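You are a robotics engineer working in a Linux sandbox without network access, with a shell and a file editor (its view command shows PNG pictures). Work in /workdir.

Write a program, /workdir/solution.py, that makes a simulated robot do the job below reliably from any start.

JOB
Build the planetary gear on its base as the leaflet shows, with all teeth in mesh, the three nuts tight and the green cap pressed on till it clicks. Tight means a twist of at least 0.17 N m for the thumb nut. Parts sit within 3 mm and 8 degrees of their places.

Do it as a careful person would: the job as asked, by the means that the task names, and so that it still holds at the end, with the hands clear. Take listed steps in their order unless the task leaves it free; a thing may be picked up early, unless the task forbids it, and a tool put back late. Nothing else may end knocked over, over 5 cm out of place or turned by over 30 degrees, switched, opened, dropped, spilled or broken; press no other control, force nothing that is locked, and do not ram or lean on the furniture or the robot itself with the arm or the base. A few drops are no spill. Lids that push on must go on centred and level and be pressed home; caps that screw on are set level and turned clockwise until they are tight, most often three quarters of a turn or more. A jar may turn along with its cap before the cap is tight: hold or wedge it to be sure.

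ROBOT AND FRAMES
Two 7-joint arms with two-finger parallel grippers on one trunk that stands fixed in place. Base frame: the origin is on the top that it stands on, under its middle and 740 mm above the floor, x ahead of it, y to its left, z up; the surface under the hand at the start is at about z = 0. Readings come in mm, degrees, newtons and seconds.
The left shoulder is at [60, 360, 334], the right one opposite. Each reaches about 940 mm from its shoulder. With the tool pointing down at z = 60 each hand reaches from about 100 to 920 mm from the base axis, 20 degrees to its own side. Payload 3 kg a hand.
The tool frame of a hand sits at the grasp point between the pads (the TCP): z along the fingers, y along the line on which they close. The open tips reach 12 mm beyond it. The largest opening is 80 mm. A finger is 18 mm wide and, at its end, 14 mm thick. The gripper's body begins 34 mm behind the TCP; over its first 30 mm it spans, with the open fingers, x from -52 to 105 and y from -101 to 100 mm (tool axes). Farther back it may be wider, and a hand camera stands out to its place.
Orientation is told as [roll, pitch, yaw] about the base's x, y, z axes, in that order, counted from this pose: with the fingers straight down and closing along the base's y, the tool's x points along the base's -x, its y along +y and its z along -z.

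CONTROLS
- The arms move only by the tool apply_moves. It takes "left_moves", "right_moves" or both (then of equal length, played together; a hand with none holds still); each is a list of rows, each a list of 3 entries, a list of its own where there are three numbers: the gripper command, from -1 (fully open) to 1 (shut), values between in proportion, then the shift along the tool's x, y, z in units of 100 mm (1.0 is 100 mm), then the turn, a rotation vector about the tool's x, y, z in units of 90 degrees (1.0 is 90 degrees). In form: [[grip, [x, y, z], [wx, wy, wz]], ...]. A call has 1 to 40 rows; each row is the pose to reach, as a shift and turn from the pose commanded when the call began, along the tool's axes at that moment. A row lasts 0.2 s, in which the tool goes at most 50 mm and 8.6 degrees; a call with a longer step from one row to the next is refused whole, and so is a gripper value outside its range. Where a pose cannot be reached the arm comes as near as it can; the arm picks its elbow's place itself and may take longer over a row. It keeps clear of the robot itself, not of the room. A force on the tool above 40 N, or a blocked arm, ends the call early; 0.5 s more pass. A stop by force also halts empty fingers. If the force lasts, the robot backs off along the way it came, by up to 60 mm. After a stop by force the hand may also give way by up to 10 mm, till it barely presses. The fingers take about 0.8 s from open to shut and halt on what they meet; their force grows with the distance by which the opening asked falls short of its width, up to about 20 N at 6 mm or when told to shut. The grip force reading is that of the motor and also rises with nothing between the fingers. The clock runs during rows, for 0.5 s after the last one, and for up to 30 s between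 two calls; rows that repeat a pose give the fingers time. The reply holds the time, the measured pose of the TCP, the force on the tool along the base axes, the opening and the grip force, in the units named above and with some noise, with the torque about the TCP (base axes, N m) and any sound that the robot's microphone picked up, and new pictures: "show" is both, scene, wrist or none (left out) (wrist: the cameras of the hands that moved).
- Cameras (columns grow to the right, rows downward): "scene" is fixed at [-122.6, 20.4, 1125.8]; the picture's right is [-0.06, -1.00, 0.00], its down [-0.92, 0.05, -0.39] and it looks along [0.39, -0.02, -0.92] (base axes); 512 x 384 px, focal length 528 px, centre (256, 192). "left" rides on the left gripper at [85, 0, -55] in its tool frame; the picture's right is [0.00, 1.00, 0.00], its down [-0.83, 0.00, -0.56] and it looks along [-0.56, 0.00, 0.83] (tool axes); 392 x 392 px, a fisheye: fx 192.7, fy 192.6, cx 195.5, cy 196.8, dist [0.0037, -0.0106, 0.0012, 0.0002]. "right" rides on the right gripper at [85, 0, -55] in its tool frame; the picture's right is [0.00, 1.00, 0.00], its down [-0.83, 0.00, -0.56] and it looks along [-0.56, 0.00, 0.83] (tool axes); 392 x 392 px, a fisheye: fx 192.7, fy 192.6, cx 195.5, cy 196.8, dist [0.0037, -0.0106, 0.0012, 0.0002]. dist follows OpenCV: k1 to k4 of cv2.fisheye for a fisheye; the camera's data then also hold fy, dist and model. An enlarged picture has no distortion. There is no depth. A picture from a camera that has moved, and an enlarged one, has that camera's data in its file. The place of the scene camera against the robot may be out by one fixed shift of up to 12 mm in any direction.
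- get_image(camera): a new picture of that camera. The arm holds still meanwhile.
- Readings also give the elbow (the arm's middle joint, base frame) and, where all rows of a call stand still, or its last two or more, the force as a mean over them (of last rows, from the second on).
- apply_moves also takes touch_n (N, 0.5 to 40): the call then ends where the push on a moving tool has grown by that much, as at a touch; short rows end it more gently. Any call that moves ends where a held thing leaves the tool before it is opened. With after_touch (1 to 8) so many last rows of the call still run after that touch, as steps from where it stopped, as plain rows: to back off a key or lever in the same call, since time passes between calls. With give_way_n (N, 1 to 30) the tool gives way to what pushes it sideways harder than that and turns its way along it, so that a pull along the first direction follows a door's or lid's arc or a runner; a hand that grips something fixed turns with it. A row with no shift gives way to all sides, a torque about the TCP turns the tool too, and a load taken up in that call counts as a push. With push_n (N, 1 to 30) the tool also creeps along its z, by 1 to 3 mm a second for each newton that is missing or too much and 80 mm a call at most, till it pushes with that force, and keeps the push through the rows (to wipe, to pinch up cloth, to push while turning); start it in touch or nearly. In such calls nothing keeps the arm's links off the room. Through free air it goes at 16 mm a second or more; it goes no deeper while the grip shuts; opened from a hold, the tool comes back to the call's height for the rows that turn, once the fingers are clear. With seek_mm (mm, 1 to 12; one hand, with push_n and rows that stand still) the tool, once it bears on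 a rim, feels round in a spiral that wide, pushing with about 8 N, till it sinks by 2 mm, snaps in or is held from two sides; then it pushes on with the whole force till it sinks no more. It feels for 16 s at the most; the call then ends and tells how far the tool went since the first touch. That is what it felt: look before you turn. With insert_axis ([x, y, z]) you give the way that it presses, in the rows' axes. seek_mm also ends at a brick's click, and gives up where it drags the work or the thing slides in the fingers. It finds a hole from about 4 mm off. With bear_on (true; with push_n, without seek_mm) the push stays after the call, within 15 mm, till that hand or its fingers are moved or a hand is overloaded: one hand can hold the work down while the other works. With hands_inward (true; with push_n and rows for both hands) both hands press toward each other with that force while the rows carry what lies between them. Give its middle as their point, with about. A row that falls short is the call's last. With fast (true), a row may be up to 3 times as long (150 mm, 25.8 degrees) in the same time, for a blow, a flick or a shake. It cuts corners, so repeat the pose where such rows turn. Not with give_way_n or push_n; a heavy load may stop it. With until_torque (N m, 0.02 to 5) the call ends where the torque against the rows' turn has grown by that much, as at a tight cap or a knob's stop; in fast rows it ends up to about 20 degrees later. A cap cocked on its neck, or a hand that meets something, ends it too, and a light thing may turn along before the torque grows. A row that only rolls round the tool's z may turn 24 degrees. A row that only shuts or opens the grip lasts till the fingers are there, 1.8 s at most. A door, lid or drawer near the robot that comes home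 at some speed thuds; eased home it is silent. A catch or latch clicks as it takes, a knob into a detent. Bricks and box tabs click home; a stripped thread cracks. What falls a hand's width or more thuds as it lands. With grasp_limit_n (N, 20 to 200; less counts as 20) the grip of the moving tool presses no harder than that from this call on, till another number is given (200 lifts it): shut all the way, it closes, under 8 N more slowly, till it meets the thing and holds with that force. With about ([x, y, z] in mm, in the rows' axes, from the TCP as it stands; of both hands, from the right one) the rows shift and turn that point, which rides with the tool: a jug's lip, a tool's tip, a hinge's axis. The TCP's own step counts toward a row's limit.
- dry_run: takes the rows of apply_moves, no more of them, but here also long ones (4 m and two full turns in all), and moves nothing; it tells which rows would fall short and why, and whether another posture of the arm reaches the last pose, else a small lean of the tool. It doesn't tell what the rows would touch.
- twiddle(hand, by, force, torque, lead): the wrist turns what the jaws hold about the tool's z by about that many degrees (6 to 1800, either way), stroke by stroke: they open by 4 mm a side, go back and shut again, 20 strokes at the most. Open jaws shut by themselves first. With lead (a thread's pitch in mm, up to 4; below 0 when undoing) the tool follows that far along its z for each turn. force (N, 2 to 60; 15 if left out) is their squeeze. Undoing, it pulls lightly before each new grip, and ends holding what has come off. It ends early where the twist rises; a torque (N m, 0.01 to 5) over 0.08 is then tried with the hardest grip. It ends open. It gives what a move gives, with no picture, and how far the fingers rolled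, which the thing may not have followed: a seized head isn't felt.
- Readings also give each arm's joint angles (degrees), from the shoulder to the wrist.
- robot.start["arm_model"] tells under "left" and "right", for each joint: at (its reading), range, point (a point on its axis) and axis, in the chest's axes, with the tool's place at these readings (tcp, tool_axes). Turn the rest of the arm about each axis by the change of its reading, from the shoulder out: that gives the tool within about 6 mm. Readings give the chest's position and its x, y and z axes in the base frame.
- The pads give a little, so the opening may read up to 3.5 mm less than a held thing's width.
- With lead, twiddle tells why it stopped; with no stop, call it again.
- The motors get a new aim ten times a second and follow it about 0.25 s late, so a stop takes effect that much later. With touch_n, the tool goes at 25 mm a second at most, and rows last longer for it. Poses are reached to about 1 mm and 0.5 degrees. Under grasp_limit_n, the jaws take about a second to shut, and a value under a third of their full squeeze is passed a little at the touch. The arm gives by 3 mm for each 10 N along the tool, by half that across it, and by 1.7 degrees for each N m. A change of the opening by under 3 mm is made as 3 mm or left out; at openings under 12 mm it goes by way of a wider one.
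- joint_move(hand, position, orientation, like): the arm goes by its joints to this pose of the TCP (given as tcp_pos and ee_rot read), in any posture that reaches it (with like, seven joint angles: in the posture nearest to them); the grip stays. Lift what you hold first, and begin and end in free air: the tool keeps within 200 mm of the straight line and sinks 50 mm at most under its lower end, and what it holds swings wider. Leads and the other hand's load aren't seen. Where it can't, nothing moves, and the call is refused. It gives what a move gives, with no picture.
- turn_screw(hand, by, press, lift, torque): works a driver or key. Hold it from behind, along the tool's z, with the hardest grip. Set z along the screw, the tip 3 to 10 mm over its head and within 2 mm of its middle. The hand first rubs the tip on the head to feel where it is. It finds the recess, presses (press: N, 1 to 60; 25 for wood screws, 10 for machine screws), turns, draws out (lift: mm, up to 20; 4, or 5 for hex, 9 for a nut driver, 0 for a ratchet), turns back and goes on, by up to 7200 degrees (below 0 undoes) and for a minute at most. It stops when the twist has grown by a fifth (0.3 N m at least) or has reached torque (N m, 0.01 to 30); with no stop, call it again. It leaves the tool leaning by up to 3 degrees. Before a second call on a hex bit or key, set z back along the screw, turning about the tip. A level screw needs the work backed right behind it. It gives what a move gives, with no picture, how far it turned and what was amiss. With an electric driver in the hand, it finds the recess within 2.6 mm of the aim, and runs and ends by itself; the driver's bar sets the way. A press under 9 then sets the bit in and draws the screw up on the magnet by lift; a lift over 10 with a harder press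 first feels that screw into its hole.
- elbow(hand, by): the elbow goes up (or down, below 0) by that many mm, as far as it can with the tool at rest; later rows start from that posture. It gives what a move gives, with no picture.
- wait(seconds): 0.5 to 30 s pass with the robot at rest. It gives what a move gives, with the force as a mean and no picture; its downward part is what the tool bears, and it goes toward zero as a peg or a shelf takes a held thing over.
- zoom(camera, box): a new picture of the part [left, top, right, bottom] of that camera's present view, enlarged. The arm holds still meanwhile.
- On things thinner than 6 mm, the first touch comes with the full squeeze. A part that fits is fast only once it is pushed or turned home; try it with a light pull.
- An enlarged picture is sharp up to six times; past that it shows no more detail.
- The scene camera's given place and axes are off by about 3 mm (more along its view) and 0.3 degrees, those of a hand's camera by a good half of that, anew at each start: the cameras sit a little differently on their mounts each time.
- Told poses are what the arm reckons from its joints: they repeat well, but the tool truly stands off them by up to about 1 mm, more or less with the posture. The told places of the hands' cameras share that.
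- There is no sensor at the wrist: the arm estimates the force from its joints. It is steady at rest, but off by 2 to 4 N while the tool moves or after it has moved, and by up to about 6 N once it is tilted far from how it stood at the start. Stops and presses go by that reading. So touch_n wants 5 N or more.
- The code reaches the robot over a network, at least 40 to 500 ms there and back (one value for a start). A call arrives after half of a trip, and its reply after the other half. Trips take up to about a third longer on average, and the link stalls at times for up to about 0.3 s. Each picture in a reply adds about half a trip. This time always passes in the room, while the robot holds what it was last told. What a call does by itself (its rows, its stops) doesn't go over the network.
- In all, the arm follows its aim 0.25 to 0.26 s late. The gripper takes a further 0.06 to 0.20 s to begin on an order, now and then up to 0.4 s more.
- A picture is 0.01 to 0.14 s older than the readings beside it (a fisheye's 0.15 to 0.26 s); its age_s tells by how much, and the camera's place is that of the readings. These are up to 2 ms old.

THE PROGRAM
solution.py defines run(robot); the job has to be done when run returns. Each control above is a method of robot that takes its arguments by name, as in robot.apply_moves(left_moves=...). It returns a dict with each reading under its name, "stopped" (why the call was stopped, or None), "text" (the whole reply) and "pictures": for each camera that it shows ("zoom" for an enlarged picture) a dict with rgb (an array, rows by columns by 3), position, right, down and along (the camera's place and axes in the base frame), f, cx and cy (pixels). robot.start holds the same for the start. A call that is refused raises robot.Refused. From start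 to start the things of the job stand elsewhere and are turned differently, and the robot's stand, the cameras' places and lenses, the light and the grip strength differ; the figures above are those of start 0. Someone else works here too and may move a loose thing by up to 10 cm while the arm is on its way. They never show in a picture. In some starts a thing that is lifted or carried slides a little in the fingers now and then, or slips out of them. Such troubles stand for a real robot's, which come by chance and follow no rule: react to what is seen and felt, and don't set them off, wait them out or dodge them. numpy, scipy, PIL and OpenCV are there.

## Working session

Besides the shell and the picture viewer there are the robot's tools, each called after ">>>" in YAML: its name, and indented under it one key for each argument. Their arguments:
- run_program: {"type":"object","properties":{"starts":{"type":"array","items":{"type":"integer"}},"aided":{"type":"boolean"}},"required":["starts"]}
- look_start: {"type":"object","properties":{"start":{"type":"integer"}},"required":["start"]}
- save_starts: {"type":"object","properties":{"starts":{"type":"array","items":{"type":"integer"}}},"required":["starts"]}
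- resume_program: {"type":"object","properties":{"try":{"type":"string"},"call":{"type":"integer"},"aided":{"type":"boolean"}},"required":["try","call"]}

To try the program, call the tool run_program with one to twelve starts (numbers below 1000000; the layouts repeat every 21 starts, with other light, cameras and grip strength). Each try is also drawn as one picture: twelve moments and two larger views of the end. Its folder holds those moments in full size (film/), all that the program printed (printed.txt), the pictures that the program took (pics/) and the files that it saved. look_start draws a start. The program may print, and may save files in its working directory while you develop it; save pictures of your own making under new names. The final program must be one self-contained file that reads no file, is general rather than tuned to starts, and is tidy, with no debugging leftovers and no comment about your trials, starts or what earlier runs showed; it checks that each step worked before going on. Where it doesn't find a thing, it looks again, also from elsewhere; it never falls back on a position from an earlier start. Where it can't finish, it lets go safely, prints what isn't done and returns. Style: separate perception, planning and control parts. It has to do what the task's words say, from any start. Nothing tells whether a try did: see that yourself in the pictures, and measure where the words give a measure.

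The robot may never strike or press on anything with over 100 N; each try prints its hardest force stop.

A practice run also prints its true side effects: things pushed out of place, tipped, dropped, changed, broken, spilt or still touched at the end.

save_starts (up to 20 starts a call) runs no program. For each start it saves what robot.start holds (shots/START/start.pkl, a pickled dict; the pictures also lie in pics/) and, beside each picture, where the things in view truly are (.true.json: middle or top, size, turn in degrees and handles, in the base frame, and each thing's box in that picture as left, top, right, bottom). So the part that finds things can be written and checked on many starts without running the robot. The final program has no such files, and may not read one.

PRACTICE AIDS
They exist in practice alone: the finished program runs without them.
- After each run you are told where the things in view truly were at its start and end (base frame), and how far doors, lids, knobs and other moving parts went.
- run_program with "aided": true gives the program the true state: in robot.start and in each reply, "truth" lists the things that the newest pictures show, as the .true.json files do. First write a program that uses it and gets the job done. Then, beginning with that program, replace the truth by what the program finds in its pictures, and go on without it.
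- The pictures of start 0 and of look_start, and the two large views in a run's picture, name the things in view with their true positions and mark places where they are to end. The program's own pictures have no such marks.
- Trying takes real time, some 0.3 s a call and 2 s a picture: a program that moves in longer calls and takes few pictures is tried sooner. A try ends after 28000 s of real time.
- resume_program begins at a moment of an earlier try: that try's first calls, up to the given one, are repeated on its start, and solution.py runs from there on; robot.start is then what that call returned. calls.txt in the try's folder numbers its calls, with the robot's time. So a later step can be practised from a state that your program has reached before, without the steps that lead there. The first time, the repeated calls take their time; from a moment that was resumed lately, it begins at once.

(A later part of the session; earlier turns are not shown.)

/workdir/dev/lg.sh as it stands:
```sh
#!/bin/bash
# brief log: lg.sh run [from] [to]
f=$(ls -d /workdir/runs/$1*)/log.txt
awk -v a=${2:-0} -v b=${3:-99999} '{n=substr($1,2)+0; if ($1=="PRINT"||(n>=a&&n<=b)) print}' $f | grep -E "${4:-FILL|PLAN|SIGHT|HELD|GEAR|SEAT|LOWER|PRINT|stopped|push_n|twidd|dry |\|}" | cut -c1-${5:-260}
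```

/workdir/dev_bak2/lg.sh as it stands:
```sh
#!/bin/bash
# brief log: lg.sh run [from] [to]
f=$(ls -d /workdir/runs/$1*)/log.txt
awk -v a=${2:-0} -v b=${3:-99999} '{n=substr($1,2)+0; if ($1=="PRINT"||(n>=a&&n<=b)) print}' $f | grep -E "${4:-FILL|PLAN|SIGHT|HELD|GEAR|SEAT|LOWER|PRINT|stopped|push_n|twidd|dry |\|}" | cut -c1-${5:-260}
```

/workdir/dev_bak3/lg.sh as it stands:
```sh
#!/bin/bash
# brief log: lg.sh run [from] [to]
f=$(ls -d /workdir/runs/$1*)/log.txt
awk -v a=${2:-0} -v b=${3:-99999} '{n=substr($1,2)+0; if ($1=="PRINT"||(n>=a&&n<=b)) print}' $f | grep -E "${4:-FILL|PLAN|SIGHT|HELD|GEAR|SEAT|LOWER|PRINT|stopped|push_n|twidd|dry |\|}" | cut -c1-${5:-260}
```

```bash
cd /workdir; dev/lg.sh 018_start48 308 412 . 330
```

```text
PRINT Trouble: the right arm was stopped: stopped in row 2 (right hand): the held thing left the tool; the commanded pose is now the measured one.
PRINT Trouble: the planet has slid too far in the fingers.
[308 468]   apply l 1  [348.4, 16.1, 129.6] [-0.2, 0.0, -64.8] F [-0.6, -0.1, -0.3] T [-0.1, -0.2, -0.15] o 13.3 q [8, 7, 41, 147, -10, 28, -8]  
[309 468]   get_image {'camera': 'left'}
[309 468]    HELD ring 0.75  shift [-1.57  0.36 -0.  ] turn [ 0.01  0.02 -1.19]
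[309 468] GEAR cpu 0.3 base 0.50 [295.08  -9.72   2.43] yaw 0.01 tilt 0.08 moved [-0.02  0.08  0.18]
[309 468]        ring 1 0.72 (0.1,-0.6) 0.2 | p1c 0.42 (0.1,0.2) 1.9 | p1a 0.73 (0.1,-0.2) 0.4 | p1b 0.67 (-0.0,-0.3) -0.3 | sun 1 0.40 (1.0,-0.8) 1.7 | carrier 2 0.65 (1.1,-1.7) 1.0
[309 468] SEAT [348.27  15.53  66.44] [  0.01  -0.02 -66.31]
[310 470]   apply l 1  [347.7, 16.0, 123.1] [0.0, 0.0, -66.2] F [2.0, 0.2, 0.3] T [-0.13, 0.14, -0.09] o 13.3 q [8, 9, 40, 147, -12, 27, -7]  
[311 471]   apply l 2  [348.9, 15.6, 119.4] [0.0, 0.0, -66.2] F [0.7, -0.4, -0.8] T [-0.08, -0.01, -0.15] o 13.3 q [9, 10, 39, 147, -14, 26, -6]  
[312 473]   apply l 6 {'touch_n': 5.0} [348.2, 15.8, 112.5] [0.0, 0.0, -66.2] F [-0.1, -0.3, -0.8] T [-0.22, -0.08, -0.1] o 13.3 q [9, 11, 38, 147, -16, 25, -5]  
[313 476]   apply l 12 {'touch_n': 8.0} [348.9, 15.5, 66.1] [0.0, -0.1, -66.2] F [0.8, 0.6, 0.1] T [-0.19, 0.12, -0.26] o 13.3 q [16, 19, 29, 145, -28, 20, 4]  
[313 476] LOWER short -0.34 off [ 0.63 -0.03 -0.34]
[314 476]   apply l 1  [348.8, 15.5, 66.1] [0.0, 0.0, -66.2] F [0.8, 1.4, -0.2] T [-0.25, 0.14, -0.28] o 20.2 q [16, 19, 29, 145, -28, 20, 4]  
[315 478]   apply l 4  [348.3, 15.6, 95.1] [0.0, -0.1, -66.1] F [0.9, 1.5, -0.7] T [-0.26, 0.16, -0.14] o 20.2 q [12, 14, 35, 146, -21, 23, -1]  
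[317 480]   apply l 9  [302.7, -54.0, 152.4] [0.2, -0.2, -80.2] F [-0.3, -1.0, 0.1] T [0.14, 0.03, -0.09] o 20.2 q [13, 9, 45, 141, -12, 33, -12]  
[318 480]   zoom {'camera': 'left', 'box': [113, 41, 275, 204]}
[318 480] GEAR cpu 0.4 base 0.52 [295.47  -9.4    2.34] yaw 0.07 tilt 0.06 moved [0.36 0.39 0.09]
[318 480]        carrier 1 0.79 (-0.6,0.1) -0.9 | ring 1 0.63 (0.2,-0.6) 0.1 | p1c 0.82 (0.3,0.1) -1.3 | p1a 0.75 (0.1,-0.2) 0.4 | p1b 0.74 (0.1,-0.5) -0.4 | sun 1 0.64 (1.1,-1.0) 1.7 | carrier 2 0.85 (1.2,-1.4) 1.0 | ring 2 0.73 (0.4,-0.5) 0.2
[318 480] === FILL ['planet 2a', 'planet 2b', 'planet 2c'] WALL 24.9 cpu 84
[319 483]   apply l 7  [302.6, -53.9, 199.9] [0.1, -0.2, -80.2] F [1.5, 0.4, -0.3] T [-0.18, 0.2, -0.13] o 20.2 q [11, 0, 48, 140, 0, 39, -20]  
[320 488]   apply l 25  [343.0, 642.9, 300.3] [0.0, -0.2, 44.9] F [0.8, -0.1, -0.8] T [-0.09, 0.09, -0.19] o 20.2 q [-46, -24, 1, 148, 0, 55, 0]  
[322 488] PLAN relay planet right cost 9.5 lean 44 tilt 0>0 [ 227.36 -464.34   27.18] [197. -32.  27.   7.] -> [ 381.85 -429.53   27.18] [329. -12.  27.   7.]
[323 494]   apply r 13  [258.7, -477.9, 63.7] [-0.3, 44.2, -25.6] F [0.7, -0.8, 0.5] T [0.03, 0.04, -0.12] o 32.8 q [-34, 11, 4, 155, -4, 58, 0]  
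[324 494]   zoom {'camera': 'right', 'box': [155, 173, 236, 254]}
[324 494] SIGHT planet support 0.97 [ 218.4  -462.44    0.  ] yaw -28.4 tilt 0.0 moved [-7.27  1.11  0.  ]
[326 494] PLAN relay planet right cost 9.7 lean 44 tilt 0>0 [ 220.04 -463.32   27.18] [190. -33.  27.   4.] -> [ 381.84 -429.61   27.18] [329. -12.  27.   4.]
[327 497]   apply r 7  [242.0, -474.4, 54.1] [-0.4, 44.3, -28.7] F [1.0, -0.1, 1.5] T [-0.08, -0.25, -0.16] o 32.8 q [-34, 12, 3, 158, -3, 55, 0]  
[328 498]   apply r 2  [236.3, -470.8, 46.6] [-0.4, 44.3, -28.7] F [1.7, -1.8, 0.3] T [0.21, -0.03, -0.07] o 32.8 q [-34, 13, 3, 158, -3, 53, 1]  
[329 499]   apply r 6 {'touch_n': 8.0} [219.9, -462.4, 27.5] [0.2, 44.0, -28.3] F [-1.5, -1.1, 2.1] T [0.16, -0.37, -0.2] o 32.8 q [-35, 16, 3, 161, -4, 48, 0]  
[330 501]   apply r 2  [219.9, -462.4, 27.6] [0.2, 44.0, -28.4] F [-1.4, -1.0, 2.4] T [0.14, -0.33, -0.21] o 16.2 q [-35, 16, 3, 161, -4, 48, 1]  
[331 503]   apply r 14  [347.0, -445.4, 77.8] [-0.2, 44.2, -12.4] F [0.8, -2.3, -0.9] T [-0.07, -0.16, -0.18] o 0.0 q [-28, 16, 12, 143, -6, 66, 2] stopped in row 9 (right hand): the held thing left the tool; the commanded pose is now the measured one 
PRINT Trouble: the right arm was stopped: stopped in row 9 (right hand): the held thing left the tool; the commanded pose is now the measured one.
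[332 504]   apply r 2  [346.8, -445.5, 77.7] [-0.2, 44.2, -12.4] F [0.4, -1.8, 0.7] T [-0.03, -0.35, -0.21] o 0.0 q [-28, 16, 12, 143, -6, 66, 2]  
[333 506]   apply r 9  [346.4, -445.3, 200.2] [-0.2, 44.2, -12.4] F [-0.8, 0.0, -2.6] T [-0.02, -0.13, -0.24] o 0.0 q [-27, -2, 12, 142, -2, 84, -2]  
[335 509]   apply r 12  [350.3, -492.7, 160.2] [-0.1, -0.1, -24.5] F [-0.7, -1.9, 0.1] T [0.32, -0.09, -0.22] o 0.0 q [-30, -20, 7, 170, 4, 30, -3]  
[336 511]   apply r 1  [350.3, -492.7, 160.1] [-0.1, -0.1, -24.5] F [-0.6, -1.6, 0.3] T [0.3, -0.08, -0.22] o 80.1 q [-30, -20, 7, 170, 4, 30, -3]  
[337 511]   get_image {'camera': 'right'}
[339 514]   apply r 15  [350.6, -493.0, 160.0] [0.0, 0.1, 65.3] F [-1.5, 0.6, 0.3] T [-0.23, -0.16, -0.12] o 80.1 q [-16, -20, -10, 170, -7, 30, -85]  
[340 515]   apply r 1  [350.6, -493.0, 160.0] [0.0, 0.1, 65.2] F [-1.2, 0.3, 0.3] T [-0.2, -0.13, -0.12] o 80.1 q [-16, -20, -10, 170, -7, 30, -85]  
[341 515]   zoom {'camera': 'right', 'box': [178, 85, 339, 247]}
[341 515] HUNT planet 70.0 support 0.84 cpu 18 middle [ 278.36 -462.26    9.  ] [ 278.36 -462.26    0.  ] yaw 14.8 tilt 0.0 moved [-2.91 -1.27  0.  ] TRUTH [([205.0, -366.0, 9.0], [41.0, 41.0, 18.0], -112.0, 0), ([279.0, -462.0, 9.0], [41.0, 41.0, 18.0], -45.0, 0)]
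[343 537]   apply r 15  [350.0, -495.2, 159.7] [0.1, 0.0, -25.4] F [0.8, -0.7, -0.4] T [0.11, 0.06, -0.35] o 80.1 q [-30, -20, 6, 170, 4, 30, -3]  
[344 538]   apply r 1  [350.0, -495.2, 159.7] [0.1, 0.0, -25.3] F [0.7, -0.7, -0.5] T [0.11, 0.05, -0.35] o 80.1 q [-30, -20, 6, 170, 4, 30, -3]  
[345 538]   zoom {'camera': 'right', 'box': [157, 56, 232, 121]}
[347 541]   apply r 15  [349.7, -495.7, 159.6] [0.1, 0.1, 64.9] F [0.0, -1.2, 0.9] T [0.08, -0.13, -0.09] o 80.1 q [-16, -20, -11, 170, -8, 30, -85]  
[348 542]   apply r 1  [349.7, -495.7, 159.5] [0.1, 0.1, 64.8] F [-0.1, -1.1, 0.8] T [0.06, -0.14, -0.09] o 80.1 q [-16, -20, -10, 170, -8, 30, -85]  
[349 542]   zoom {'camera': 'right', 'box': [229, 127, 292, 194]}
[349 542] HUNT planet 6.0 support 0.92 cpu 3 middle [ 278.71 -461.92    9.  ] [ 278.71 -461.92    0.  ] yaw 14.7 tilt 0.0 moved [0.35 0.34 0.  ] TRUTH [([205.0, -366.0, 9.0], [41.0, 41.0, 18.0], -112.0, 0), ([279.0, -462.0, 9.0], [41.0, 41.0, 18.0], -45.0, 0)]
[349 542] === FILL ['planet 2a', 'planet 2b', 'planet 2c'] WALL 28.4 cpu 107
[351 542] PLAN relay planet right cost 7.1 lean 28 tilt 0>0 [ 278.77 -461.95   27.12] [241. -25.  27.  -0.] -> [ 380.07 -429.38   27.12] [328. -12.  27.  -0.]
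[352 552]   apply r 19  [300.1, -471.9, 71.0] [0.1, 27.9, -25.1] F [0.8, -0.8, 1.1] T [0.12, 0.02, 0.07] o 32.5 q [-31, 4, 5, 161, 0, 43, 0]  
[353 552]   zoom {'camera': 'right', 'box': [156, 165, 237, 247]}
[353 552] SIGHT planet support 0.98 [ 278.58 -461.56    0.  ] yaw 14.9 tilt 0.0 moved [-0.13  0.35  0.  ]
[355 552] PLAN relay planet right cost 7.1 lean 28 tilt 0>0 [ 278.64 -461.59   27.12] [241. -25.  27.  -0.] -> [ 380.07 -429.38   27.12] [328. -12.  27.  -0.]
[356 555]   apply r 7  [294.3, -468.8, 58.9] [0.1, 27.9, -25.1] F [0.1, 0.4, 1.8] T [-0.06, -0.32, 0.08] o 32.5 q [-31, 6, 5, 162, -1, 40, 1]  
[357 556]   apply r 2  [289.6, -466.6, 50.3] [0.1, 27.9, -25.1] F [0.6, -1.5, -0.2] T [0.27, -0.15, -0.17] o 32.5 q [-30, 7, 5, 162, -1, 38, 1]  
[358 557]   apply r 6 {'touch_n': 8.0} [278.4, -461.8, 27.0] [0.1, 27.9, -25.1] F [1.4, 0.5, -0.6] T [-0.06, 0.08, -0.02] o 32.5 q [-30, 12, 4, 163, -2, 33, 2]  
[359 558]   apply r 2  [278.3, -461.9, 27.0] [0.1, 27.9, -25.1] F [1.4, 0.8, -0.5] T [-0.08, 0.1, -0.01] o 15.8 q [-30, 12, 4, 163, -2, 33, 1]  
[360 562]   apply r 13  [379.6, -429.3, 56.9] [0.2, 27.9, -12.4] F [2.3, -1.6, 1.3] T [0.02, -0.05, 0.04] o 15.8 q [-26, 14, 13, 149, -4, 46, 3]  
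[361 564]   apply r 8 {'touch_n': 6.0} [380.3, -429.7, 26.9] [0.2, 27.9, -12.4] F [-0.1, -1.8, 2.5] T [0.0, -0.32, -0.16] o 15.8 q [-25, 19, 12, 148, -6, 41, 5] stopped in row 8 (right hand): the force on the tool changed by as muc 
[362 565]   apply r 1  [380.2, -429.7, 26.8] [0.2, 27.9, -12.4] F [-0.3, -1.8, 1.7] T [0.01, -0.3, -0.17] o 24.8 q [-25, 19, 12, 148, -6, 41, 5]  
[363 567]   apply r 5  [400.2, -434.1, 66.7] [0.2, 27.9, -12.4] F [1.4, -2.2, 0.6] T [0.04, -0.11, -0.37] o 24.8 q [-26, 14, 13, 146, -4, 48, 3]  
[363 567] === FILL ['planet 2a', 'planet 2b', 'planet 2c'] WALL 29.3 cpu 110
[365 567] PLAN planet 2c right cost 5.1 lean 0.0 tilt 0>0 [ 380.   -429.36   24.3 ] [327. -12.  24.  30.] -> [315.24 -41.6   78.14] [408.  51.  78. -16.]
[367 570]   apply r 12  [461.4, -403.7, 89.3] [0.0, 0.1, 17.5] F [1.1, 0.2, 0.6] T [-0.25, -0.05, -0.23] o 32.8 q [-25, 8, 17, 155, -8, 18, -18]  
[368 570]   zoom {'camera': 'right', 'box': [143, 38, 249, 130]}
[368 570] SIGHT planet support 0.97 [ 380.17 -429.71    0.  ] yaw 26.8 tilt 0.0 moved [ 0.17 -0.35  0.  ]
[370 570] PLAN planet 2c right cost 5.1 lean 0.0 tilt 0>0 [ 380.17 -429.71   24.3 ] [328. -12.  24.  29.] -> [315.24 -41.6   78.14] [408.  51.  78. -16.]
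[371 573]   apply r 9  [380.7, -430.0, 60.3] [0.0, 0.0, 16.9] F [0.0, 0.5, 0.3] T [0.0, -0.03, 0.08] o 32.8 q [-28, 6, 12, 167, -11, 7, -21]  
[372 574]   apply r 2  [380.2, -430.0, 50.4] [0.0, 0.1, 16.9] F [0.3, -0.7, -1.1] T [0.01, -0.24, -0.2] o 32.8 q [-25, 9, 8, 167, -15, 5, -18]  
[373 576]   apply r 6 {'touch_n': 8.0} [379.8, -429.7, 23.7] [0.0, 0.0, 16.9] F [0.1, -0.3, 0.3] T [0.0, 0.16, -0.1] o 32.8 q [-17, 16, -1, 165, -20, -1, -15]  
[374 578]   apply r 2  [379.7, -429.7, 23.8] [0.0, 0.0, 16.9] F [0.3, -0.2, 0.4] T [0.01, 0.18, -0.11] o 16.8 q [-17, 16, -1, 165, -20, -1, -15]  
[375 582]   apply r 16  [314.9, -41.6, 114.3] [-0.1, 0.1, 34.9] F [-0.8, -2.1, 0.8] T [0.18, -0.1, -0.13] o 16.0 q [14, 4, 36, 155, -6, 23, 20]  
[376 582]   apply r 1  [315.3, -41.7, 110.0] [-0.1, 0.1, 34.8] F [1.1, -1.8, 0.9] T [0.1, 0.0, -0.1] o 16.0 q [14, 5, 35, 155, -7, 22, 22]  
[377 582]   zoom {'camera': 'right', 'box': [143, 169, 251, 278]}
[377 582]    HELD planet 0.94 SLID shift [0.24 0.06 0.13] turn [ -0.16   0.   -14.55]
[377 582] GEAR cpu 0.2 base 0.94 [294.27 -10.17   2.58] yaw -0.23 tilt 0.15 moved [-1.19 -0.81  0.33]
[377 582]        bush 0.67 (-0.4,-0.1) -0.0 | carrier 1 1.00 (0.0,-0.3) 0.8 | ring 1 0.71 (0.3,-0.7) 0.3 | p1c 0.88 (0.5,0.2) -1.2 | p1a 0.80 (0.0,0.1) 0.3 | p1b 1.00 (0.3,-0.6) -1.0 | sun 1 0.73 (1.7,-0.9) 0.3 | carrier 2 0.93 (1.2,-1.1) 1.2 | ring 2 0.88 (0.2,-0.4) 0.5
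[377 582] SEAT [313.85 -42.18  78.01] [-0.16 -0.02 19.85]
[378 585]   apply r 6  [314.4, -42.5, 100.8] [-0.2, 0.1, 20.1] F [-0.6, 1.2, 1.3] T [-0.06, 0.0, -0.27] o 16.0 q [17, 6, 32, 155, -10, 20, 39]  
[379 586]   apply r 3  [313.8, -41.7, 96.1] [-0.2, 0.1, 20.1] F [0.4, -0.6, -1.0] T [-0.07, 0.26, -0.2] o 16.0 q [17, 8, 32, 154, -12, 20, 40]  
[380 588]   apply r 6 {'touch_n': 5.0} [313.7, -42.0, 89.4] [-0.2, -0.1, 19.7] F [1.1, -2.3, 0.9] T [0.26, -0.07, -0.14] o 16.0 q [18, 9, 30, 154, -15, 18, 43]  
[381 589]   apply r 3 {'touch_n': 8.0} [313.8, -41.9, 86.4] [-0.2, -0.1, 19.6] F [0.6, -1.0, 0.5] T [0.12, 0.01, -0.28] o 16.0 q [18, 10, 30, 154, -16, 18, 43] stopped in row 3 (right hand): the force on the tool changed by as muc 
[381 589] LOWER short 8.39 off [-0.05  0.28  8.39]
[382 590]   apply r 1  [313.9, -42.1, 92.6] [-0.2, -0.2, 19.6] F [1.9, -1.7, 0.0] T [0.11, 0.31, -0.17] o 16.0 q [18, 8, 31, 154, -14, 19, 42]  
[383 591]   apply r 3  [314.8, -41.7, 110.0] [-0.1, -0.2, 20.2] F [0.7, -1.1, -0.4] T [0.03, -0.09, -0.31] o 16.0 q [16, 4, 34, 155, -7, 22, 36]  
[384 591]   zoom {'camera': 'right', 'box': [144, 171, 249, 277]}
[384 591]    HELD planet 0.96  shift [ 0.08 -0.11 -0.06] turn [0.32 0.06 0.81]
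[384 591] GEAR cpu 0.3 base 0.93 [294.05 -10.55   1.74] yaw -0.18 tilt 0.13 moved [-1.42 -1.19 -0.51]
[384 591]        ring 1 0.67 (0.1,-0.9) 0.5 | p1c 0.90 (0.7,0.1) -1.3 | p1a 0.93 (0.2,-0.2) 0.4 | sun 1 0.65 (2.2,-0.9) -0.5 | carrier 2 0.93 (1.5,-1.1) 1.6 | ring 2 0.86 (0.7,-0.5) 0.2
[384 591] SEAT [314.28 -42.44  77.12] [ 0.16 -0.08 19.91]
[385 593]   apply r 2  [313.7, -42.0, 99.6] [0.4, -0.2, 20.2] F [-0.6, -1.4, -1.1] T [0.04, -0.05, -0.25] o 16.0 q [17, 7, 32, 155, -10, 19, 38]  
[386 594]   apply r 3  [314.8, -42.8, 95.3] [0.4, -0.1, 19.6] F [0.0, -0.6, 0.8] T [0.09, 0.08, -0.17] o 16.0 q [17, 8, 32, 155, -11, 19, 40]  
[387 596]   apply r 6 {'touch_n': 5.0} [314.0, -42.3, 88.5] [-0.2, -0.1, 19.7] F [-1.2, 0.5, -1.0] T [0.03, -0.24, -0.03] o 16.0 q [18, 9, 30, 154, -15, 18, 42]  
[388 597]   apply r 3 {'touch_n': 8.0} [314.5, -42.5, 86.9] [-0.1, -0.1, 19.6] F [0.3, 0.5, 2.0] T [-0.11, 0.16, -0.19] o 16.0 q [19, 9, 30, 154, -16, 18, 43] stopped in row 2 (right hand): the force on the tool changed by as muc 
[388 597] LOWER short 9.78 off [ 0.22 -0.06  9.78]
[389 598]   apply r 1  [314.6, -42.3, 93.4] [-0.1, -0.1, 19.6] F [-0.6, 1.1, 0.8] T [-0.21, -0.21, -0.3] o 16.0 q [18, 8, 31, 155, -13, 19, 41]  
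[390 599]   apply r 3  [315.5, -41.8, 110.4] [-0.1, -0.1, 19.7] F [1.2, -1.3, -0.7] T [0.22, 0.12, -0.3] o 16.0 q [17, 4, 33, 155, -7, 22, 37]  
[391 599]   zoom {'camera': 'right', 'box': [144, 171, 249, 277]}
[391 599]    HELD planet 0.91  shift [ 0.1  -0.13 -0.23] turn [ 0.47 -0.09  0.2 ]
[391 599] GEAR cpu 0.2 base 1.00 [293.85 -10.44   2.35] yaw 0.02 tilt 0.09 moved [-1.61 -1.08  0.1 ]
[391 599]        ring 1 0.67 (0.2,-0.7) 0.5 | p1c 0.88 (1.1,-0.2) -1.8 | p1a 0.92 (0.4,-0.2) 1.3 | sun 1 0.61 (2.6,-1.2) 0.0 | carrier 2 0.92 (2.0,-1.7) 2.3 | ring 2 0.86 (0.7,-0.4) 0.1
[391 599] SEAT [316.11 -42.28  77.55] [ 0.31  0.07 18.12]
[392 600]   apply r 2  [316.1, -42.1, 99.9] [0.3, 0.4, 18.3] F [-0.3, -1.9, 1.1] T [0.15, -0.08, -0.12] o 16.0 q [17, 7, 32, 154, -9, 20, 39]  
[393 601]   apply r 2  [316.4, -42.1, 96.2] [0.3, 0.0, 17.9] F [0.6, -0.7, 1.0] T [0.08, -0.09, -0.06] o 16.0 q [17, 8, 31, 154, -11, 19, 41]  
[394 603]   apply r 6 {'touch_n': 5.0} [315.7, -42.2, 88.8] [0.4, 0.0, 17.9] F [-0.3, -0.5, -0.3] T [0.18, -0.1, -0.22] o 16.0 q [18, 9, 30, 154, -14, 18, 43]  
[395 604]   apply r 3 {'touch_n': 8.0} [316.3, -42.1, 87.5] [0.3, 0.0, 17.9] F [-0.3, -0.5, 0.4] T [-0.14, 0.03, -0.15] o 16.0 q [18, 9, 30, 154, -14, 18, 43] stopped in row 2 (right hand): the force on the tool changed by as muc 
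[395 604] LOWER short 9.95 off [0.19 0.18 9.95]
[396 605]   apply r 1  [316.1, -42.4, 93.2] [0.3, 0.0, 17.8] F [-0.3, 0.7, -0.1] T [-0.05, -0.22, -0.49] o 16.0 q [18, 8, 31, 154, -12, 19, 42]  
[397 606]   apply r 3  [316.8, -41.5, 110.2] [-0.1, 0.0, 17.9] F [0.9, -1.5, -2.0] T [0.03, 0.19, -0.36] o 16.0 q [17, 5, 33, 155, -7, 22, 38]  
[398 606]   zoom {'camera': 'right', 'box': [143, 170, 250, 277]}
[398 606]    HELD planet 0.92  shift [ 0.11 -0.11 -0.3 ] turn [ 0.46 -0.11  0.11]
[398 606] GEAR cpu 0.3 base 0.95 [293.8  -10.14   2.26] yaw 0.09 tilt 0.10 moved [-1.67 -0.78  0.01]
[398 606]        ring 1 0.74 (0.1,-0.7) 0.3 | p1c 0.87 (1.5,-0.5) -2.5 | p1a 0.96 (0.5,-0.5) 1.4 | sun 1 0.63 (3.1,-1.5) 0.4 | carrier 2 0.94 (2.5,-2.0) 3.4 | ring 2 0.88 (0.7,-0.4) -0.0
[398 606] SEAT [315.12 -42.51  77.4 ] [ 0.3   0.09 15.94]
[399 608]   apply r 2  [314.9, -42.5, 99.7] [0.4, 0.0, 16.0] F [0.7, 0.8, 0.2] T [-0.07, 0.1, -0.14] o 16.0 q [17, 7, 32, 155, -9, 20, 42]  
[400 609]   apply r 2  [314.8, -42.7, 95.8] [0.3, 0.0, 16.0] F [-0.8, 0.0, 0.1] T [0.04, -0.16, -0.02] o 16.0 q [18, 7, 31, 155, -11, 19, 43]  
[401 611]   apply r 6 {'touch_n': 5.0} [315.1, -42.3, 88.9] [0.4, 0.0, 16.0] F [0.5, 1.3, 1.7] T [-0.03, -0.14, -0.13] o 16.0 q [18, 9, 30, 154, -13, 18, 45]  
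[402 612]   apply r 3 {'touch_n': 8.0} [315.4, -42.0, 87.2] [0.3, 0.0, 16.0] F [0.7, 0.5, 1.9] T [-0.21, 0.02, -0.25] o 16.0 q [19, 9, 29, 154, -14, 18, 45] stopped in row 3 (right hand): the force on the tool changed by as muc 
[402 612] LOWER short 9.8 off [0.28 0.51 9.8 ]
[403 613]   apply r 1  [315.5, -42.4, 92.4] [0.3, 0.0, 16.0] F [-1.4, 1.4, -0.9] T [-0.23, -0.22, -0.36] o 16.0 q [18, 8, 30, 154, -12, 19, 44]  
[404 614]   apply r 3  [317.3, -41.6, 110.6] [-0.1, 0.0, 15.9] F [1.5, 0.6, -1.4] T [-0.18, 0.15, -0.5] o 16.0 q [17, 4, 33, 154, -7, 22, 40]  
[405 614]   zoom {'camera': 'right', 'box': [143, 170, 250, 277]}
[405 614]    HELD planet 0.86  shift [ 0.15 -0.06 -0.37] turn [ 0.42 -0.08 -0.29]
[405 614] GEAR cpu 0.2 base 0.91 [293.69 -10.07   2.6 ] yaw 0.07 tilt 0.04 moved [-1.77 -0.71  0.35]
[405 614]        ring 1 0.67 (0.3,-0.7) 0.2 | p1c 0.89 (1.6,-0.6) -2.5 | p1a 0.83 (0.5,-0.6) 1.2 | sun 1 0.64 (3.2,-1.6) 0.4 | carrier 2 0.93 (2.6,-2.1) 2.9 | ring 2 0.81 (0.8,-0.5) -0.0
[405 614] SEAT [316.2  -43.55  77.66] [ 0.25  0.06 16.47]
[406 616]   apply r 2  [316.2, -43.6, 100.1] [0.4, 0.1, 16.5] F [0.5, -1.4, 0.0] T [0.22, 0.15, -0.18] o 16.0 q [17, 6, 32, 155, -9, 20, 41]  
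[407 616]   apply r 2  [316.3, -44.0, 96.2] [0.3, 0.1, 16.5] F [0.2, -2.6, 1.0] T [0.41, -0.06, -0.06] o 16.0 q [18, 7, 31, 155, -10, 19, 42]  
[408 618]   apply r 6 {'touch_n': 5.0} [316.5, -42.8, 88.9] [-0.2, 0.1, 16.5] F [-1.5, -1.2, -0.7] T [0.05, -0.2, -0.01] o 16.0 q [19, 9, 29, 154, -14, 19, 45]  
[409 620]   apply r 3 {'touch_n': 8.0} [316.7, -42.8, 86.9] [-0.1, 0.1, 16.5] F [-2.3, -1.8, 1.4] T [0.27, 0.02, -0.12] o 16.0 q [19, 10, 29, 154, -15, 18, 45] stopped in row 3 (right hand): the force on the tool changed by as muc 
[409 620] LOWER short 9.24 off [0.5  0.75 9.24]
[410 620]   apply r 1  [316.2, -42.7, 93.1] [-0.1, 0.1, 16.5] F [-0.5, -1.1, -0.8] T [0.1, -0.03, -0.29] o 16.0 q [18, 8, 30, 154, -13, 19, 44]  
[411 621]   apply r 3  [317.5, -41.9, 110.6] [-0.1, 0.1, 16.5] F [-0.6, -1.1, -1.5] T [-0.03, -0.2, -0.17] o 16.0 q [17, 4, 32, 154, -7, 22, 39]  
[412 621]   zoom {'camera': 'right', 'box': [143, 170, 250, 277]}
[412 621]    HELD planet 0.90 SLID shift [-0.04 -0.9  -0.44] turn [ 3.6  -0.83  1.86]
[412 621] GEAR cpu 0.2 base 0.96 [293.9  -10.09   2.59] yaw 0.14 tilt 0.08 moved [-1.57 -0.74  0.34]
[412 621]        ring 1 0.74 (0.4,-0.7) 0.1 | p1c 0.90 (1.7,-0.7) -2.7 | p1a 0.84 (0.7,-0.6) 1.0 | sun 1 0.65 (3.4,-1.6) 0.2 | carrier 2 0.94 (2.7,-2.1) 3.0 | ring 2 0.80 (0.9,-0.6) 0.0
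PRINT Trouble: the planet has slid too far in the fingers.
PRINT Trouble: the planet has slid too far in the fingers.
PRINT Trouble: the planet has slid too far in the fingers.
PRINT Trouble: the right arm was stopped: stopped in row 8 (right hand): the held thing left the tool; the commanded pose is now the measured one.
PRINT Trouble: the right arm was stopped: stopped in row 12 (right hand): the held thing left the tool; the commanded pose is now the measured one.
PRINT Trouble: the planet 2c does not go into its place.
PRINT Trouble: the planet has slid too far in the fingers.
PRINT Trouble: the planet has slid too far in the fingers.
PRINT Trouble while withdrawing: the left arm was stopped: stopped in row 12 (left hand): the held thing left the tool; the commanded pose is now the measured one.
PRINT Not done: stopped because the planet has slid too far in the fingers; not built in: planet 2c, sun 2, bridge, nut a, nut b, nut c, wheel, cap.
```

```bash
cd /workdir; ls; ls dev; wc -l dev/p*.py; ls runs | tail -30
```

```text
dev
dev_bak1
dev_bak2
dev_bak3
pics
runs
shots
solution.py
start0
truth.py
X0.pkl
b2.py
b3.py
b4.py
build.py
bundle.py
cal.py
cal_shapes.py
calb.py
dbg.py
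e1.py
e2.py
e3.py
e4.py
e5.py
ed.py
env.py
f1.py
f2.py
layouts.pkl
lg.sh
lib0.py
mock.py
mont.py
p0_head.py
p1_geom.py
p1b_parts.py
p2_view.py
p3_find.py
p4_plan.py
p5_arm.py
p6_job.py
render.py
t_plan.py
t_state.py
tools.py
v1.py
v2.py
v3.py
v4.py
v5.py
v6.py
v7.py
v8.py
x_drops.py
    16 dev/p0_head.py
   250 dev/p1_geom.py
   118 dev/p1b_parts.py
   213 dev/p2_view.py
   335 dev/p3_find.py
   407 dev/p4_plan.py
   205 dev/p5_arm.py
   492 dev/p6_job.py
  2036 total
006_start12
006_start5
006_start9
007_start0
008_start0
009_start0
009_start1
009_start9
010_start0
011_start0
012_start0
012_start1
012_start9
013_start9
014_start9
015_start9
016_start10
016_start13
016_start14
016_start16
016_start2
016_start3
016_start4
016_start6
016_start7
017_start25
017_start29
017_start31
017_start39
018_start48
```

```bash
cd /workdir/dev; cat p0*.py p1*.py
```

```text
"""Builds the two-stage planetary gear of the leaflet with two arms.

Parts: geometry (models of the parts and of the hand), perception (finding the
parts and fitting their models to the hand cameras' pictures), planning (where
each part belongs, how to hold it), control (moving the arms), and the job.
Lengths are in mm, angles in degrees, forces in N.
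"""
import copy
import itertools
import math
from functools import cached_property, partial

import cv2
import numpy as np
from scipy.spatial.transform import Rotation


# =============================================================================
# Geometry
# =============================================================================

UPRIGHT = np.array([0.0, 0.0, 1.0])


def rotation(vector):
    return Rotation.from_rotvec(vector, degrees=True).as_matrix()


def about_z(angle):
    return rotation([0.0, 0.0, angle])


def polar(radius, angle):
    return radius * np.array([math.cos(math.radians(angle)), math.sin(math.radians(angle)), 0.0])


def bearing(vector):
    return math.degrees(math.atan2(vector[1], vector[0]))


def wrap(angle, period=360.0):
    return (angle + period / 2) % period - period / 2


def norm(vector):
    return float(np.linalg.norm(vector))


def thinned(rows, most):
    return rows[np.unique(np.linspace(0, len(rows) - 1, most).astype(int))] if len(rows) else rows


class Pose:
    """A rigid placement: rotation matrix R and position p."""

    def __init__(self, R, p):
        self.R, self.p = np.array(R, float), np.array(p, float)

    @staticmethod
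    def upright(p, yaw=0.0):
        return Pose(about_z(yaw), p)

    def __matmul__(self, other):
        return Pose(self.R @ other.R, self.R @ other.p + self.p)

    def inverse(self):
        return Pose(self.R.T, -self.R.T @ self.p)

    def apply(self, points):
        return np.asarray(points, float) @ self.R.T + self.p

    def toward(self, other, share):
        """The pose that share of the way to the other."""
        turn = Rotation.from_matrix(other.R @ self.R.T).as_rotvec(degrees=True)
        return Pose(rotation(turn * share) @ self.R, self.p + (other.p - self.p) * share)

    def apart(self, other):
        """Distance and angle to the other pose."""
        return norm(other.p - self.p), math.degrees(Rotation.from_matrix(other.R @ self.R.T).magnitude())

    def shifted(self, shift):
        return Pose(self.R, self.p + shift)

    def raised(self, height):
        return self.shifted([0.0, 0.0, height])

    def turned(self, angle, centre=None):
        """Turned about the vertical through centre (default: its own position)."""
        centre = self.p if centre is None else centre
        return Pose(about_z(angle) @ self.R, centre + about_z(angle) @ (self.p - centre))

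    @property
    def yaw(self):
        return math.degrees(math.atan2(self.R[1, 0] - self.R[0, 1], self.R[0, 0] + self.R[1, 1]))

    @property
    def tilt(self):
        return math.degrees(math.acos(np.clip(self.R[2, 2], -1, 1)))


def circle(radius, centre=(0.0, 0.0), count=None):
    count = count or 4 * max(6, round(radius * 1.1))
    angles = np.arange(count) * 2 * np.pi / count
    return np.stack([np.cos(angles), np.sin(angles)], 1) * radius + np.asarray(centre)[:2]


def repeated(points, count):
    """The points, then their copies turned about the origin."""
    return np.vstack([np.asarray(points, float) @ about_z(360 * k / count)[:2, :2].T for k in range(count)])


def hexagon(across_flats):
    return repeated([[across_flats / 2, across_flats / math.sqrt(12)]], 6)


def rectangle(x0, x1, y0, y1):
    return np.array([[x0, y0], [x1, y0], [x1, y1], [x0, y1]], float)


def toothed(flank, count):
    """Gear outline with a tooth on the x axis; flank lists (radius, half width) from root to tip."""
    return repeated([(r, -w) for r, w in flank] + [(r, w) for r, w in flank[::-1]], count)


class Prism:
    """Upright prism from z0 to z1 with bevelled rims; the outline and the holes run counter-clockwise."""

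    CELL = 0.2

    def __init__(self, outline, z0, z1, holes=(), bevel=0.0, seen=True):
        self.loops = [outline] + [hole[::-1] for hole in holes]
        self.z0, self.z1, self.bevel, self.seen = z0, z1, bevel, seen
        self.corner = outline.min(0) - 2 * self.CELL
        self.mask = np.zeros(np.ceil(np.ptp(outline, axis=0) / self.CELL).astype(int)[::-1] + 5, np.uint8)
        cv2.fillPoly(self.mask, [np.round((loop - self.corner) / self.CELL * 16).astype(np.int32)
                                 for loop in self.loops], 1, shift=4)
        self.middle = (outline.min(0) + outline.max(0)) / 2
        self.reach = np.linalg.norm(outline - self.middle, axis=1).max()

    def covers(self, xy):
        cell = np.round((xy - self.corner) / self.CELL).astype(int)
        rows, columns = self.mask.shape
        return self.mask[np.clip(cell[..., 1], 0, rows - 1), np.clip(cell[..., 0], 0, columns - 1)] > 0

    def contains(self, points):
        return self.covers(points[:, :2]) & (points[:, 2] > self.z0) & (points[:, 2] < self.z1)

    def hides(self, points, eye):
        """Which of the points this prism hides from the eye."""
        rays = eye - points
        rise = np.where(np.abs(rays[:, 2]) < 1e-6, 1e-6, rays[:, 2])
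        ends = np.sort(np.clip((np.array([[self.z0], [self.z1]]) - points[:, 2]) / rise, 0, 1), axis=0)
        first, last = (points[:, :2] + rays[:, :2] * end[:, None] for end in ends)
        lengths = np.linalg.norm(last - first, axis=1)
        near = (ends[1] > ends[0]) & (np.linalg.norm((first + last) / 2 - self.middle, axis=1)
                                      < self.reach + lengths / 2)
        hidden = np.zeros(len(points), bool)
        if near.any():
            steps = np.linspace(0, 1, int(np.clip(lengths[near].max() / 0.8, 3, 60)))[:, None, None]
            hidden[near] = self.covers(first[near] + (last - first)[near] * steps).any(0)
        return hidden


class Shape:
    """A solid made of prisms, with sample points along its edges."""

    GAP = 0.45

    def __init__(self, prisms, spacing=1.5):
        self.prisms, self.spacing = prisms, spacing
        rims = [self._rim(prism, loop, top) for prism in prisms if prism.seen
                for loop in prism.loops for top in (True, False)]
        self.rims = np.concatenate(rims, axis=1) if rims else np.zeros((5, 0, 3))
        self.radius = max(np.linalg.norm(prism.loops[0], axis=1).max() for prism in prisms)
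        self.height = max(prism.z1 for prism in prisms)

    def contains(self, points):
        return np.any([prism.contains(points) for prism in self.prisms], axis=0)

    def covers(self, xy):
        return np.any([prism.covers(xy) for prism in self.prisms], axis=0)

    @cached_property
    def surface(self):
        """Points on the solid's tops and sides, for keeping the hand off it."""
        points = []
        for prism in self.prisms:
            step = min(max(4.0, prism.reach / 12), 12.0)
            span = np.arange(-prism.reach, prism.reach, step)
            top = np.stack(np.meshgrid(span, span), -1).reshape(-1, 2) + prism.middle
            rim = np.vstack([np.linspace(a, b, math.ceil(norm(b - a) / step), endpoint=False)
                             for loop in prism.loops for a, b in zip(loop, np.roll(loop, -1, axis=0))])
            heights = np.linspace(prism.z0, prism.z1, 2 + int((prism.z1 - prism.z0) / 20))
            layers = [(top[prism.covers(top)], prism.z1)] + [(rim, z) for z in heights]
            points += [np.c_[xy, np.full(len(xy), z)] for xy, z in layers]
        return np.vstack(points)

    @cached_property
    def core(self):
        """Some points inside the solid."""
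        span = np.linspace(-self.radius, self.radius, 21)
        points = np.array(list(itertools.product(np.arange(1.0, self.height, 2.0), span, span)))[:, ::-1]
        return thinned(points[self.contains(points)], 40)

    def _rim(self, prism, loop, top):
        """Along one level edge: points, tangents, probes (points just outside), and the bevel's
        depth along the normals of the wall and of the flat."""
        sides = np.roll(loop, -1, axis=0) - loop
        lengths = np.linalg.norm(sides, axis=1)
        counts = np.maximum(np.round(lengths / self.spacing), 1).astype(int)
        side = np.repeat(np.arange(len(loop)), counts)
        along = np.concatenate([(np.arange(n) + 0.5) / n for n in counts])[:, None]
        points = np.c_[loop[side] + sides[side] * along, np.full(len(side), prism.z1 if top else prism.z0)]
        tangents = np.c_[sides[side] / lengths[side, None], np.zeros(len(side))]
        wall, flat = np.cross(tangents, UPRIGHT), np.tile(UPRIGHT if top else -UPRIGHT, (len(side), 1))
        beside, across, beyond = (self.contains(points + self.GAP * step) for step in (wall - flat, wall + flat, flat - wall))
        real = ~beside & (across == beyond) & ~(across & top)
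        bevel = prism.bevel * ~across[:, None]
        return np.array([points, tangents, points + self.GAP * (wall + UPRIGHT), bevel * wall, bevel * flat])[:, real]

    def _rims_from(self, eye):
        """A bevelled rim shows as the bevel's outer edge; where it faces the eye it is vague, and counts less."""
        points, tangents, probes, wall, flat = self.rims
        sees_wall, sees_flat, sees_bevel = (((eye - points) * normal).sum(1) > 0 for normal in (wall, flat, wall + flat))
        vague = sees_wall & sees_flat
        share = np.where(vague, 0.5, sees_flat == sees_bevel)[:, None]
        rims = np.array([points - share * flat - (1 - share) * wall, tangents, probes])
        return rims[:, ~vague | (np.arange(len(vague)) % 4 == 0)]

    def edges(self, eye):
        """The rims, and the upright edges that are outlines as seen from the eye."""
        found = [self._rims_from(eye)]
        for prism in self.prisms:
            for loop in prism.loops if prism.seen and prism.z1 - prism.z0 > 2 * self.spacing else ():
                sides = np.roll(loop, -1, axis=0) - loop
                normals = sides[:, ::-1] * [1, -1] / np.linalg.norm(sides, axis=1)[:, None]
                facing = ((eye[:2] - loop) * normals).sum(1) > 0
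                before = np.roll(normals, 1, axis=0)
                turning = (facing != np.roll(facing, 1)) & ((before * sides).sum(1) < 0)
                outward = (normals + before)[turning]
                outward *= self.GAP / np.linalg.norm(outward, axis=1)[:, None]
                heights = np.arange(prism.z0 + self.spacing, prism.z1 - self.spacing / 2, self.spacing)
                points = np.c_[np.tile(loop[turning], (len(heights), 1)), np.repeat(heights, turning.sum())]
                probes = points + np.c_[np.tile(outward, (len(heights), 1)), np.zeros(len(points))]
                upright = np.array([points, np.tile([0.0, 0.0, 1.0], (len(points), 1)), probes])
                found.append(upright[:, ~self.contains(probes)])
        return np.concatenate(found, axis=1)


class Body:
    """A shape at a pose."""

    def __init__(self, shape, pose):
        self.shape, self.pose = shape, pose

    def hides(self, points, eye):
        inverse = self.pose.inverse()
        points, eye = inverse.apply(points), inverse.apply(eye)
        hidden = np.zeros(len(points), bool)
        for prism in self.shape.prisms:
            hidden |= prism.hides(points, eye)
        return hidden

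    @property
    def surface(self):
        return self.pose.apply(self.shape.surface)


def thrice(make):
    return [make(angle) for angle in (0, 120, 240)]


# Every part stands on z = 0 of its own frame, with a tooth, arm, lug or flat on its x axis.
PIN_CIRCLE, POST_CIRCLE = 36.0, 74.0
PLATE_TOP, POST_TOP, STAGE_HEIGHT = 12.0, 88.0, 25.0
BASE_FEET = 2.25
GEAR = [Prism(circle(14.5, count=48), 0.0, 10.0),
        Prism(toothed([(13.5, 2.0), (17.5, 2.3), (20.35, 1.03)], 12), 1.2, 8.8),
        Prism(toothed([(13.5, 1.2), (19.9, 0.3)], 12), 0.2, 9.8, seen=False)]


def carrier_outline():
    corner = [(39 + 6 * math.sin(a), -2 - 6 * math.cos(a)) for a in np.linspace(0, np.pi / 2, 5)]
    hub = [polar(14.1, angle)[:2] for angle in np.linspace(34.6, 85.4, 6)]
    return repeated(corner + [(x, -y) for x, y in corner[::-1]] + hub, 3)


def lug(angle, height):
    centre = polar(POST_CIRCLE, angle)
    return Prism(circle(9.5, centre), 0.0, height, [circle(3.55, centre)], 0.5)


def post(angle):
    centre = polar(POST_CIRCLE, angle)
    return [Prism(circle(2.92, centre), PLATE_TOP, 70.5), Prism(circle(3.1, centre), 70.5, POST_TOP, bevel=1.0)]


SHAPES = {
    "base": Shape([Prism(rectangle(-80.1, 98.1, -89.9, 89.9), 0.0, PLATE_TOP, bevel=1.0),
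                   Prism(circle(7.4), PLATE_TOP, 25.8, bevel=1.0)] + sum(thrice(post), [])
                  + [Prism(circle(5.0, (x, y), 16), PLATE_TOP, 14.1) for x in (-68.3, 86.2) for y in (-78, 78)], 2.0),
    "bush": Shape([Prism(circle(14.0), 0.0, 9.0, [circle(7.8)], 0.6)]),
    "carrier": Shape([Prism(carrier_outline(), 0.0, 5.0, [hexagon(15.5)])]
                     + thrice(lambda a: Prism(circle(4.0, polar(PIN_CIRCLE, a)), 5.0, 22.0, bevel=2.0))),
    "ring": Shape([Prism(circle(66.05, count=144), 15.0, 25.0, [circle(57.2, count=144)]),
                   Prism(circle(60.0), 16.0, 23.8, [toothed([(52.0, 3.15), (58.0, 1.3)], 36) @ about_z(5)[:2, :2].T])]
                  + thrice(lambda a: lug(a, 25.0)), 2.5),
    "planet": Shape(GEAR + [Prism(circle(9.0), 10.0, 18.0, [circle(4.3)], 0.6)]),
    "sun": Shape(GEAR + [Prism(circle(12.0), 10.0, 19.8, bevel=0.6), Prism(hexagon(15.0), 19.8, 24.9, bevel=0.4)]),
    "bridge": Shape([Prism(circle(22.0), 10.2, 15.0, [circle(14.2)])]
                    + thrice(lambda a: Prism(rectangle(17, 68, -8.05, 8.05) @ about_z(a)[:2, :2].T, 10.2, 15.0))
                    + thrice(lambda a: lug(a, 15.0)), 2.0),
    "nut": Shape([Prism(circle(12.25), 4.0, 13.2, [circle(3.45)], 0.5), Prism(circle(7.5), 0.0, 4.0, [circle(3.45)])]),
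    "wheel": Shape([Prism(circle(25.85), 16.0, 28.0, [circle(7.65)], 0.5), Prism(circle(13.8), 0.0, 16.0)]),
    "cap": Shape([Prism(circle(10.8), 5.3, 15.3, bevel=0.8), Prism(circle(6.7), 0.0, 5.3)], 1.0),
}
LEAFLET = Shape([Prism(rectangle(0, 302, -211, 211), -3.0, 0.0, seen=False)])
LEAFLET_LEAN = Pose(rotation([0, -60, 0]), [0, 0, 4])
COLUMN = Shape([Prism(circle(80.0, count=32), 0.0, 330.0, seen=False)])
COUNT = {"bush": 1, "carrier": 2, "ring": 2, "planet": 6, "sun": 2, "bridge": 1, "nut": 3, "wheel": 1, "cap": 1}
PERIOD = {"carrier": 120, "ring": 120, "bridge": 120, "planet": 30, "sun": 60, "wheel": 20}    # others are round


class Part(Body):
    def __init__(self, kind, pose):
        super().__init__(SHAPES[kind], pose)
        self.kind = kind
        self.doubtful = False    # whether it may have tumbled since it was last seen

    @property
    def middle(self):
        return self.pose.apply(self.shape.height / 2 * UPRIGHT)

    @property
    def upright(self):
        return self.pose.tilt < 1.0

    @property
    def astray(self):
        """Whether it does not simply stand on the table."""
        return not self.upright or self.pose.p[2] > 1.0


# The hand, in its tool frame (z along the fingers).
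TIP = 12.0
DOWN = np.diag([-1.0, 1.0, -1.0])


def hand_boxes(opening):
    """Boxes (x0, x1, y0, y1, lowest z) that enclose the hand; each runs on up to the wrist."""
    half = opening / 2
    boxes = [(-20, 20, -102, 102, -34), (-52, -26, -17, 17, -38), (70, 106, -12, 12, -44),
             (20, 72, -5, 5, -66), (-55, 55, -55, 55, -98)]
    for side in (-1, 1):
        boxes += [(-9, 9, *sorted((side * half, side * (half + 14.5))), TIP),
                  (-12, 12, *sorted((side * half, side * (half + 27))), -8)]
    return np.array(boxes, float)


def finger_body(tool, opening):
    """The fingers and the palm, as things that block the hand camera's view."""
    half = opening / 2
    prisms = [Prism(rectangle(-20, 20, -102, 102), -60, -32, seen=False)]
    for side in (-1, 1):
        prisms += [Prism(rectangle(-10, 10, *sorted((side * (half - 0.7), side * (half + 15)))), -10, TIP, seen=False),
                   Prism(rectangle(-13, 13, *sorted((side * (half + 1), side * (half + 28)))), -32, -3, seen=False)]
    return Body(Shape(prisms), tool)


class PadOutline:
    """The edges of the wide open pads that the hand camera sees, as (y, z) ends in the plane x = 9."""

    SEGMENTS = [((49.3, 8.0), (49.3, -3.5)), ((48.0, -6.3), (41.0, -12.5)),
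                ((41.5, 9.7), (48.0, 9.7)), ((34.5, -14.3), (38.0, -14.3))]
    prisms = ()

    def edges(self, eye):
        points, tangents = [], []
        for (first, last), side in itertools.product(self.SEGMENTS, (-1, 1)):
            first, last = (np.array([9.0, side * y, z]) for y, z in (first, last))
            count = round(norm(last - first) / 0.7)
            points.append(np.linspace(first, last, count))
            tangents.append(np.tile((last - first) / norm(last - first), (count, 1)))
        return np.array([np.vstack(points), np.vstack(tangents), np.vstack(points)])
```

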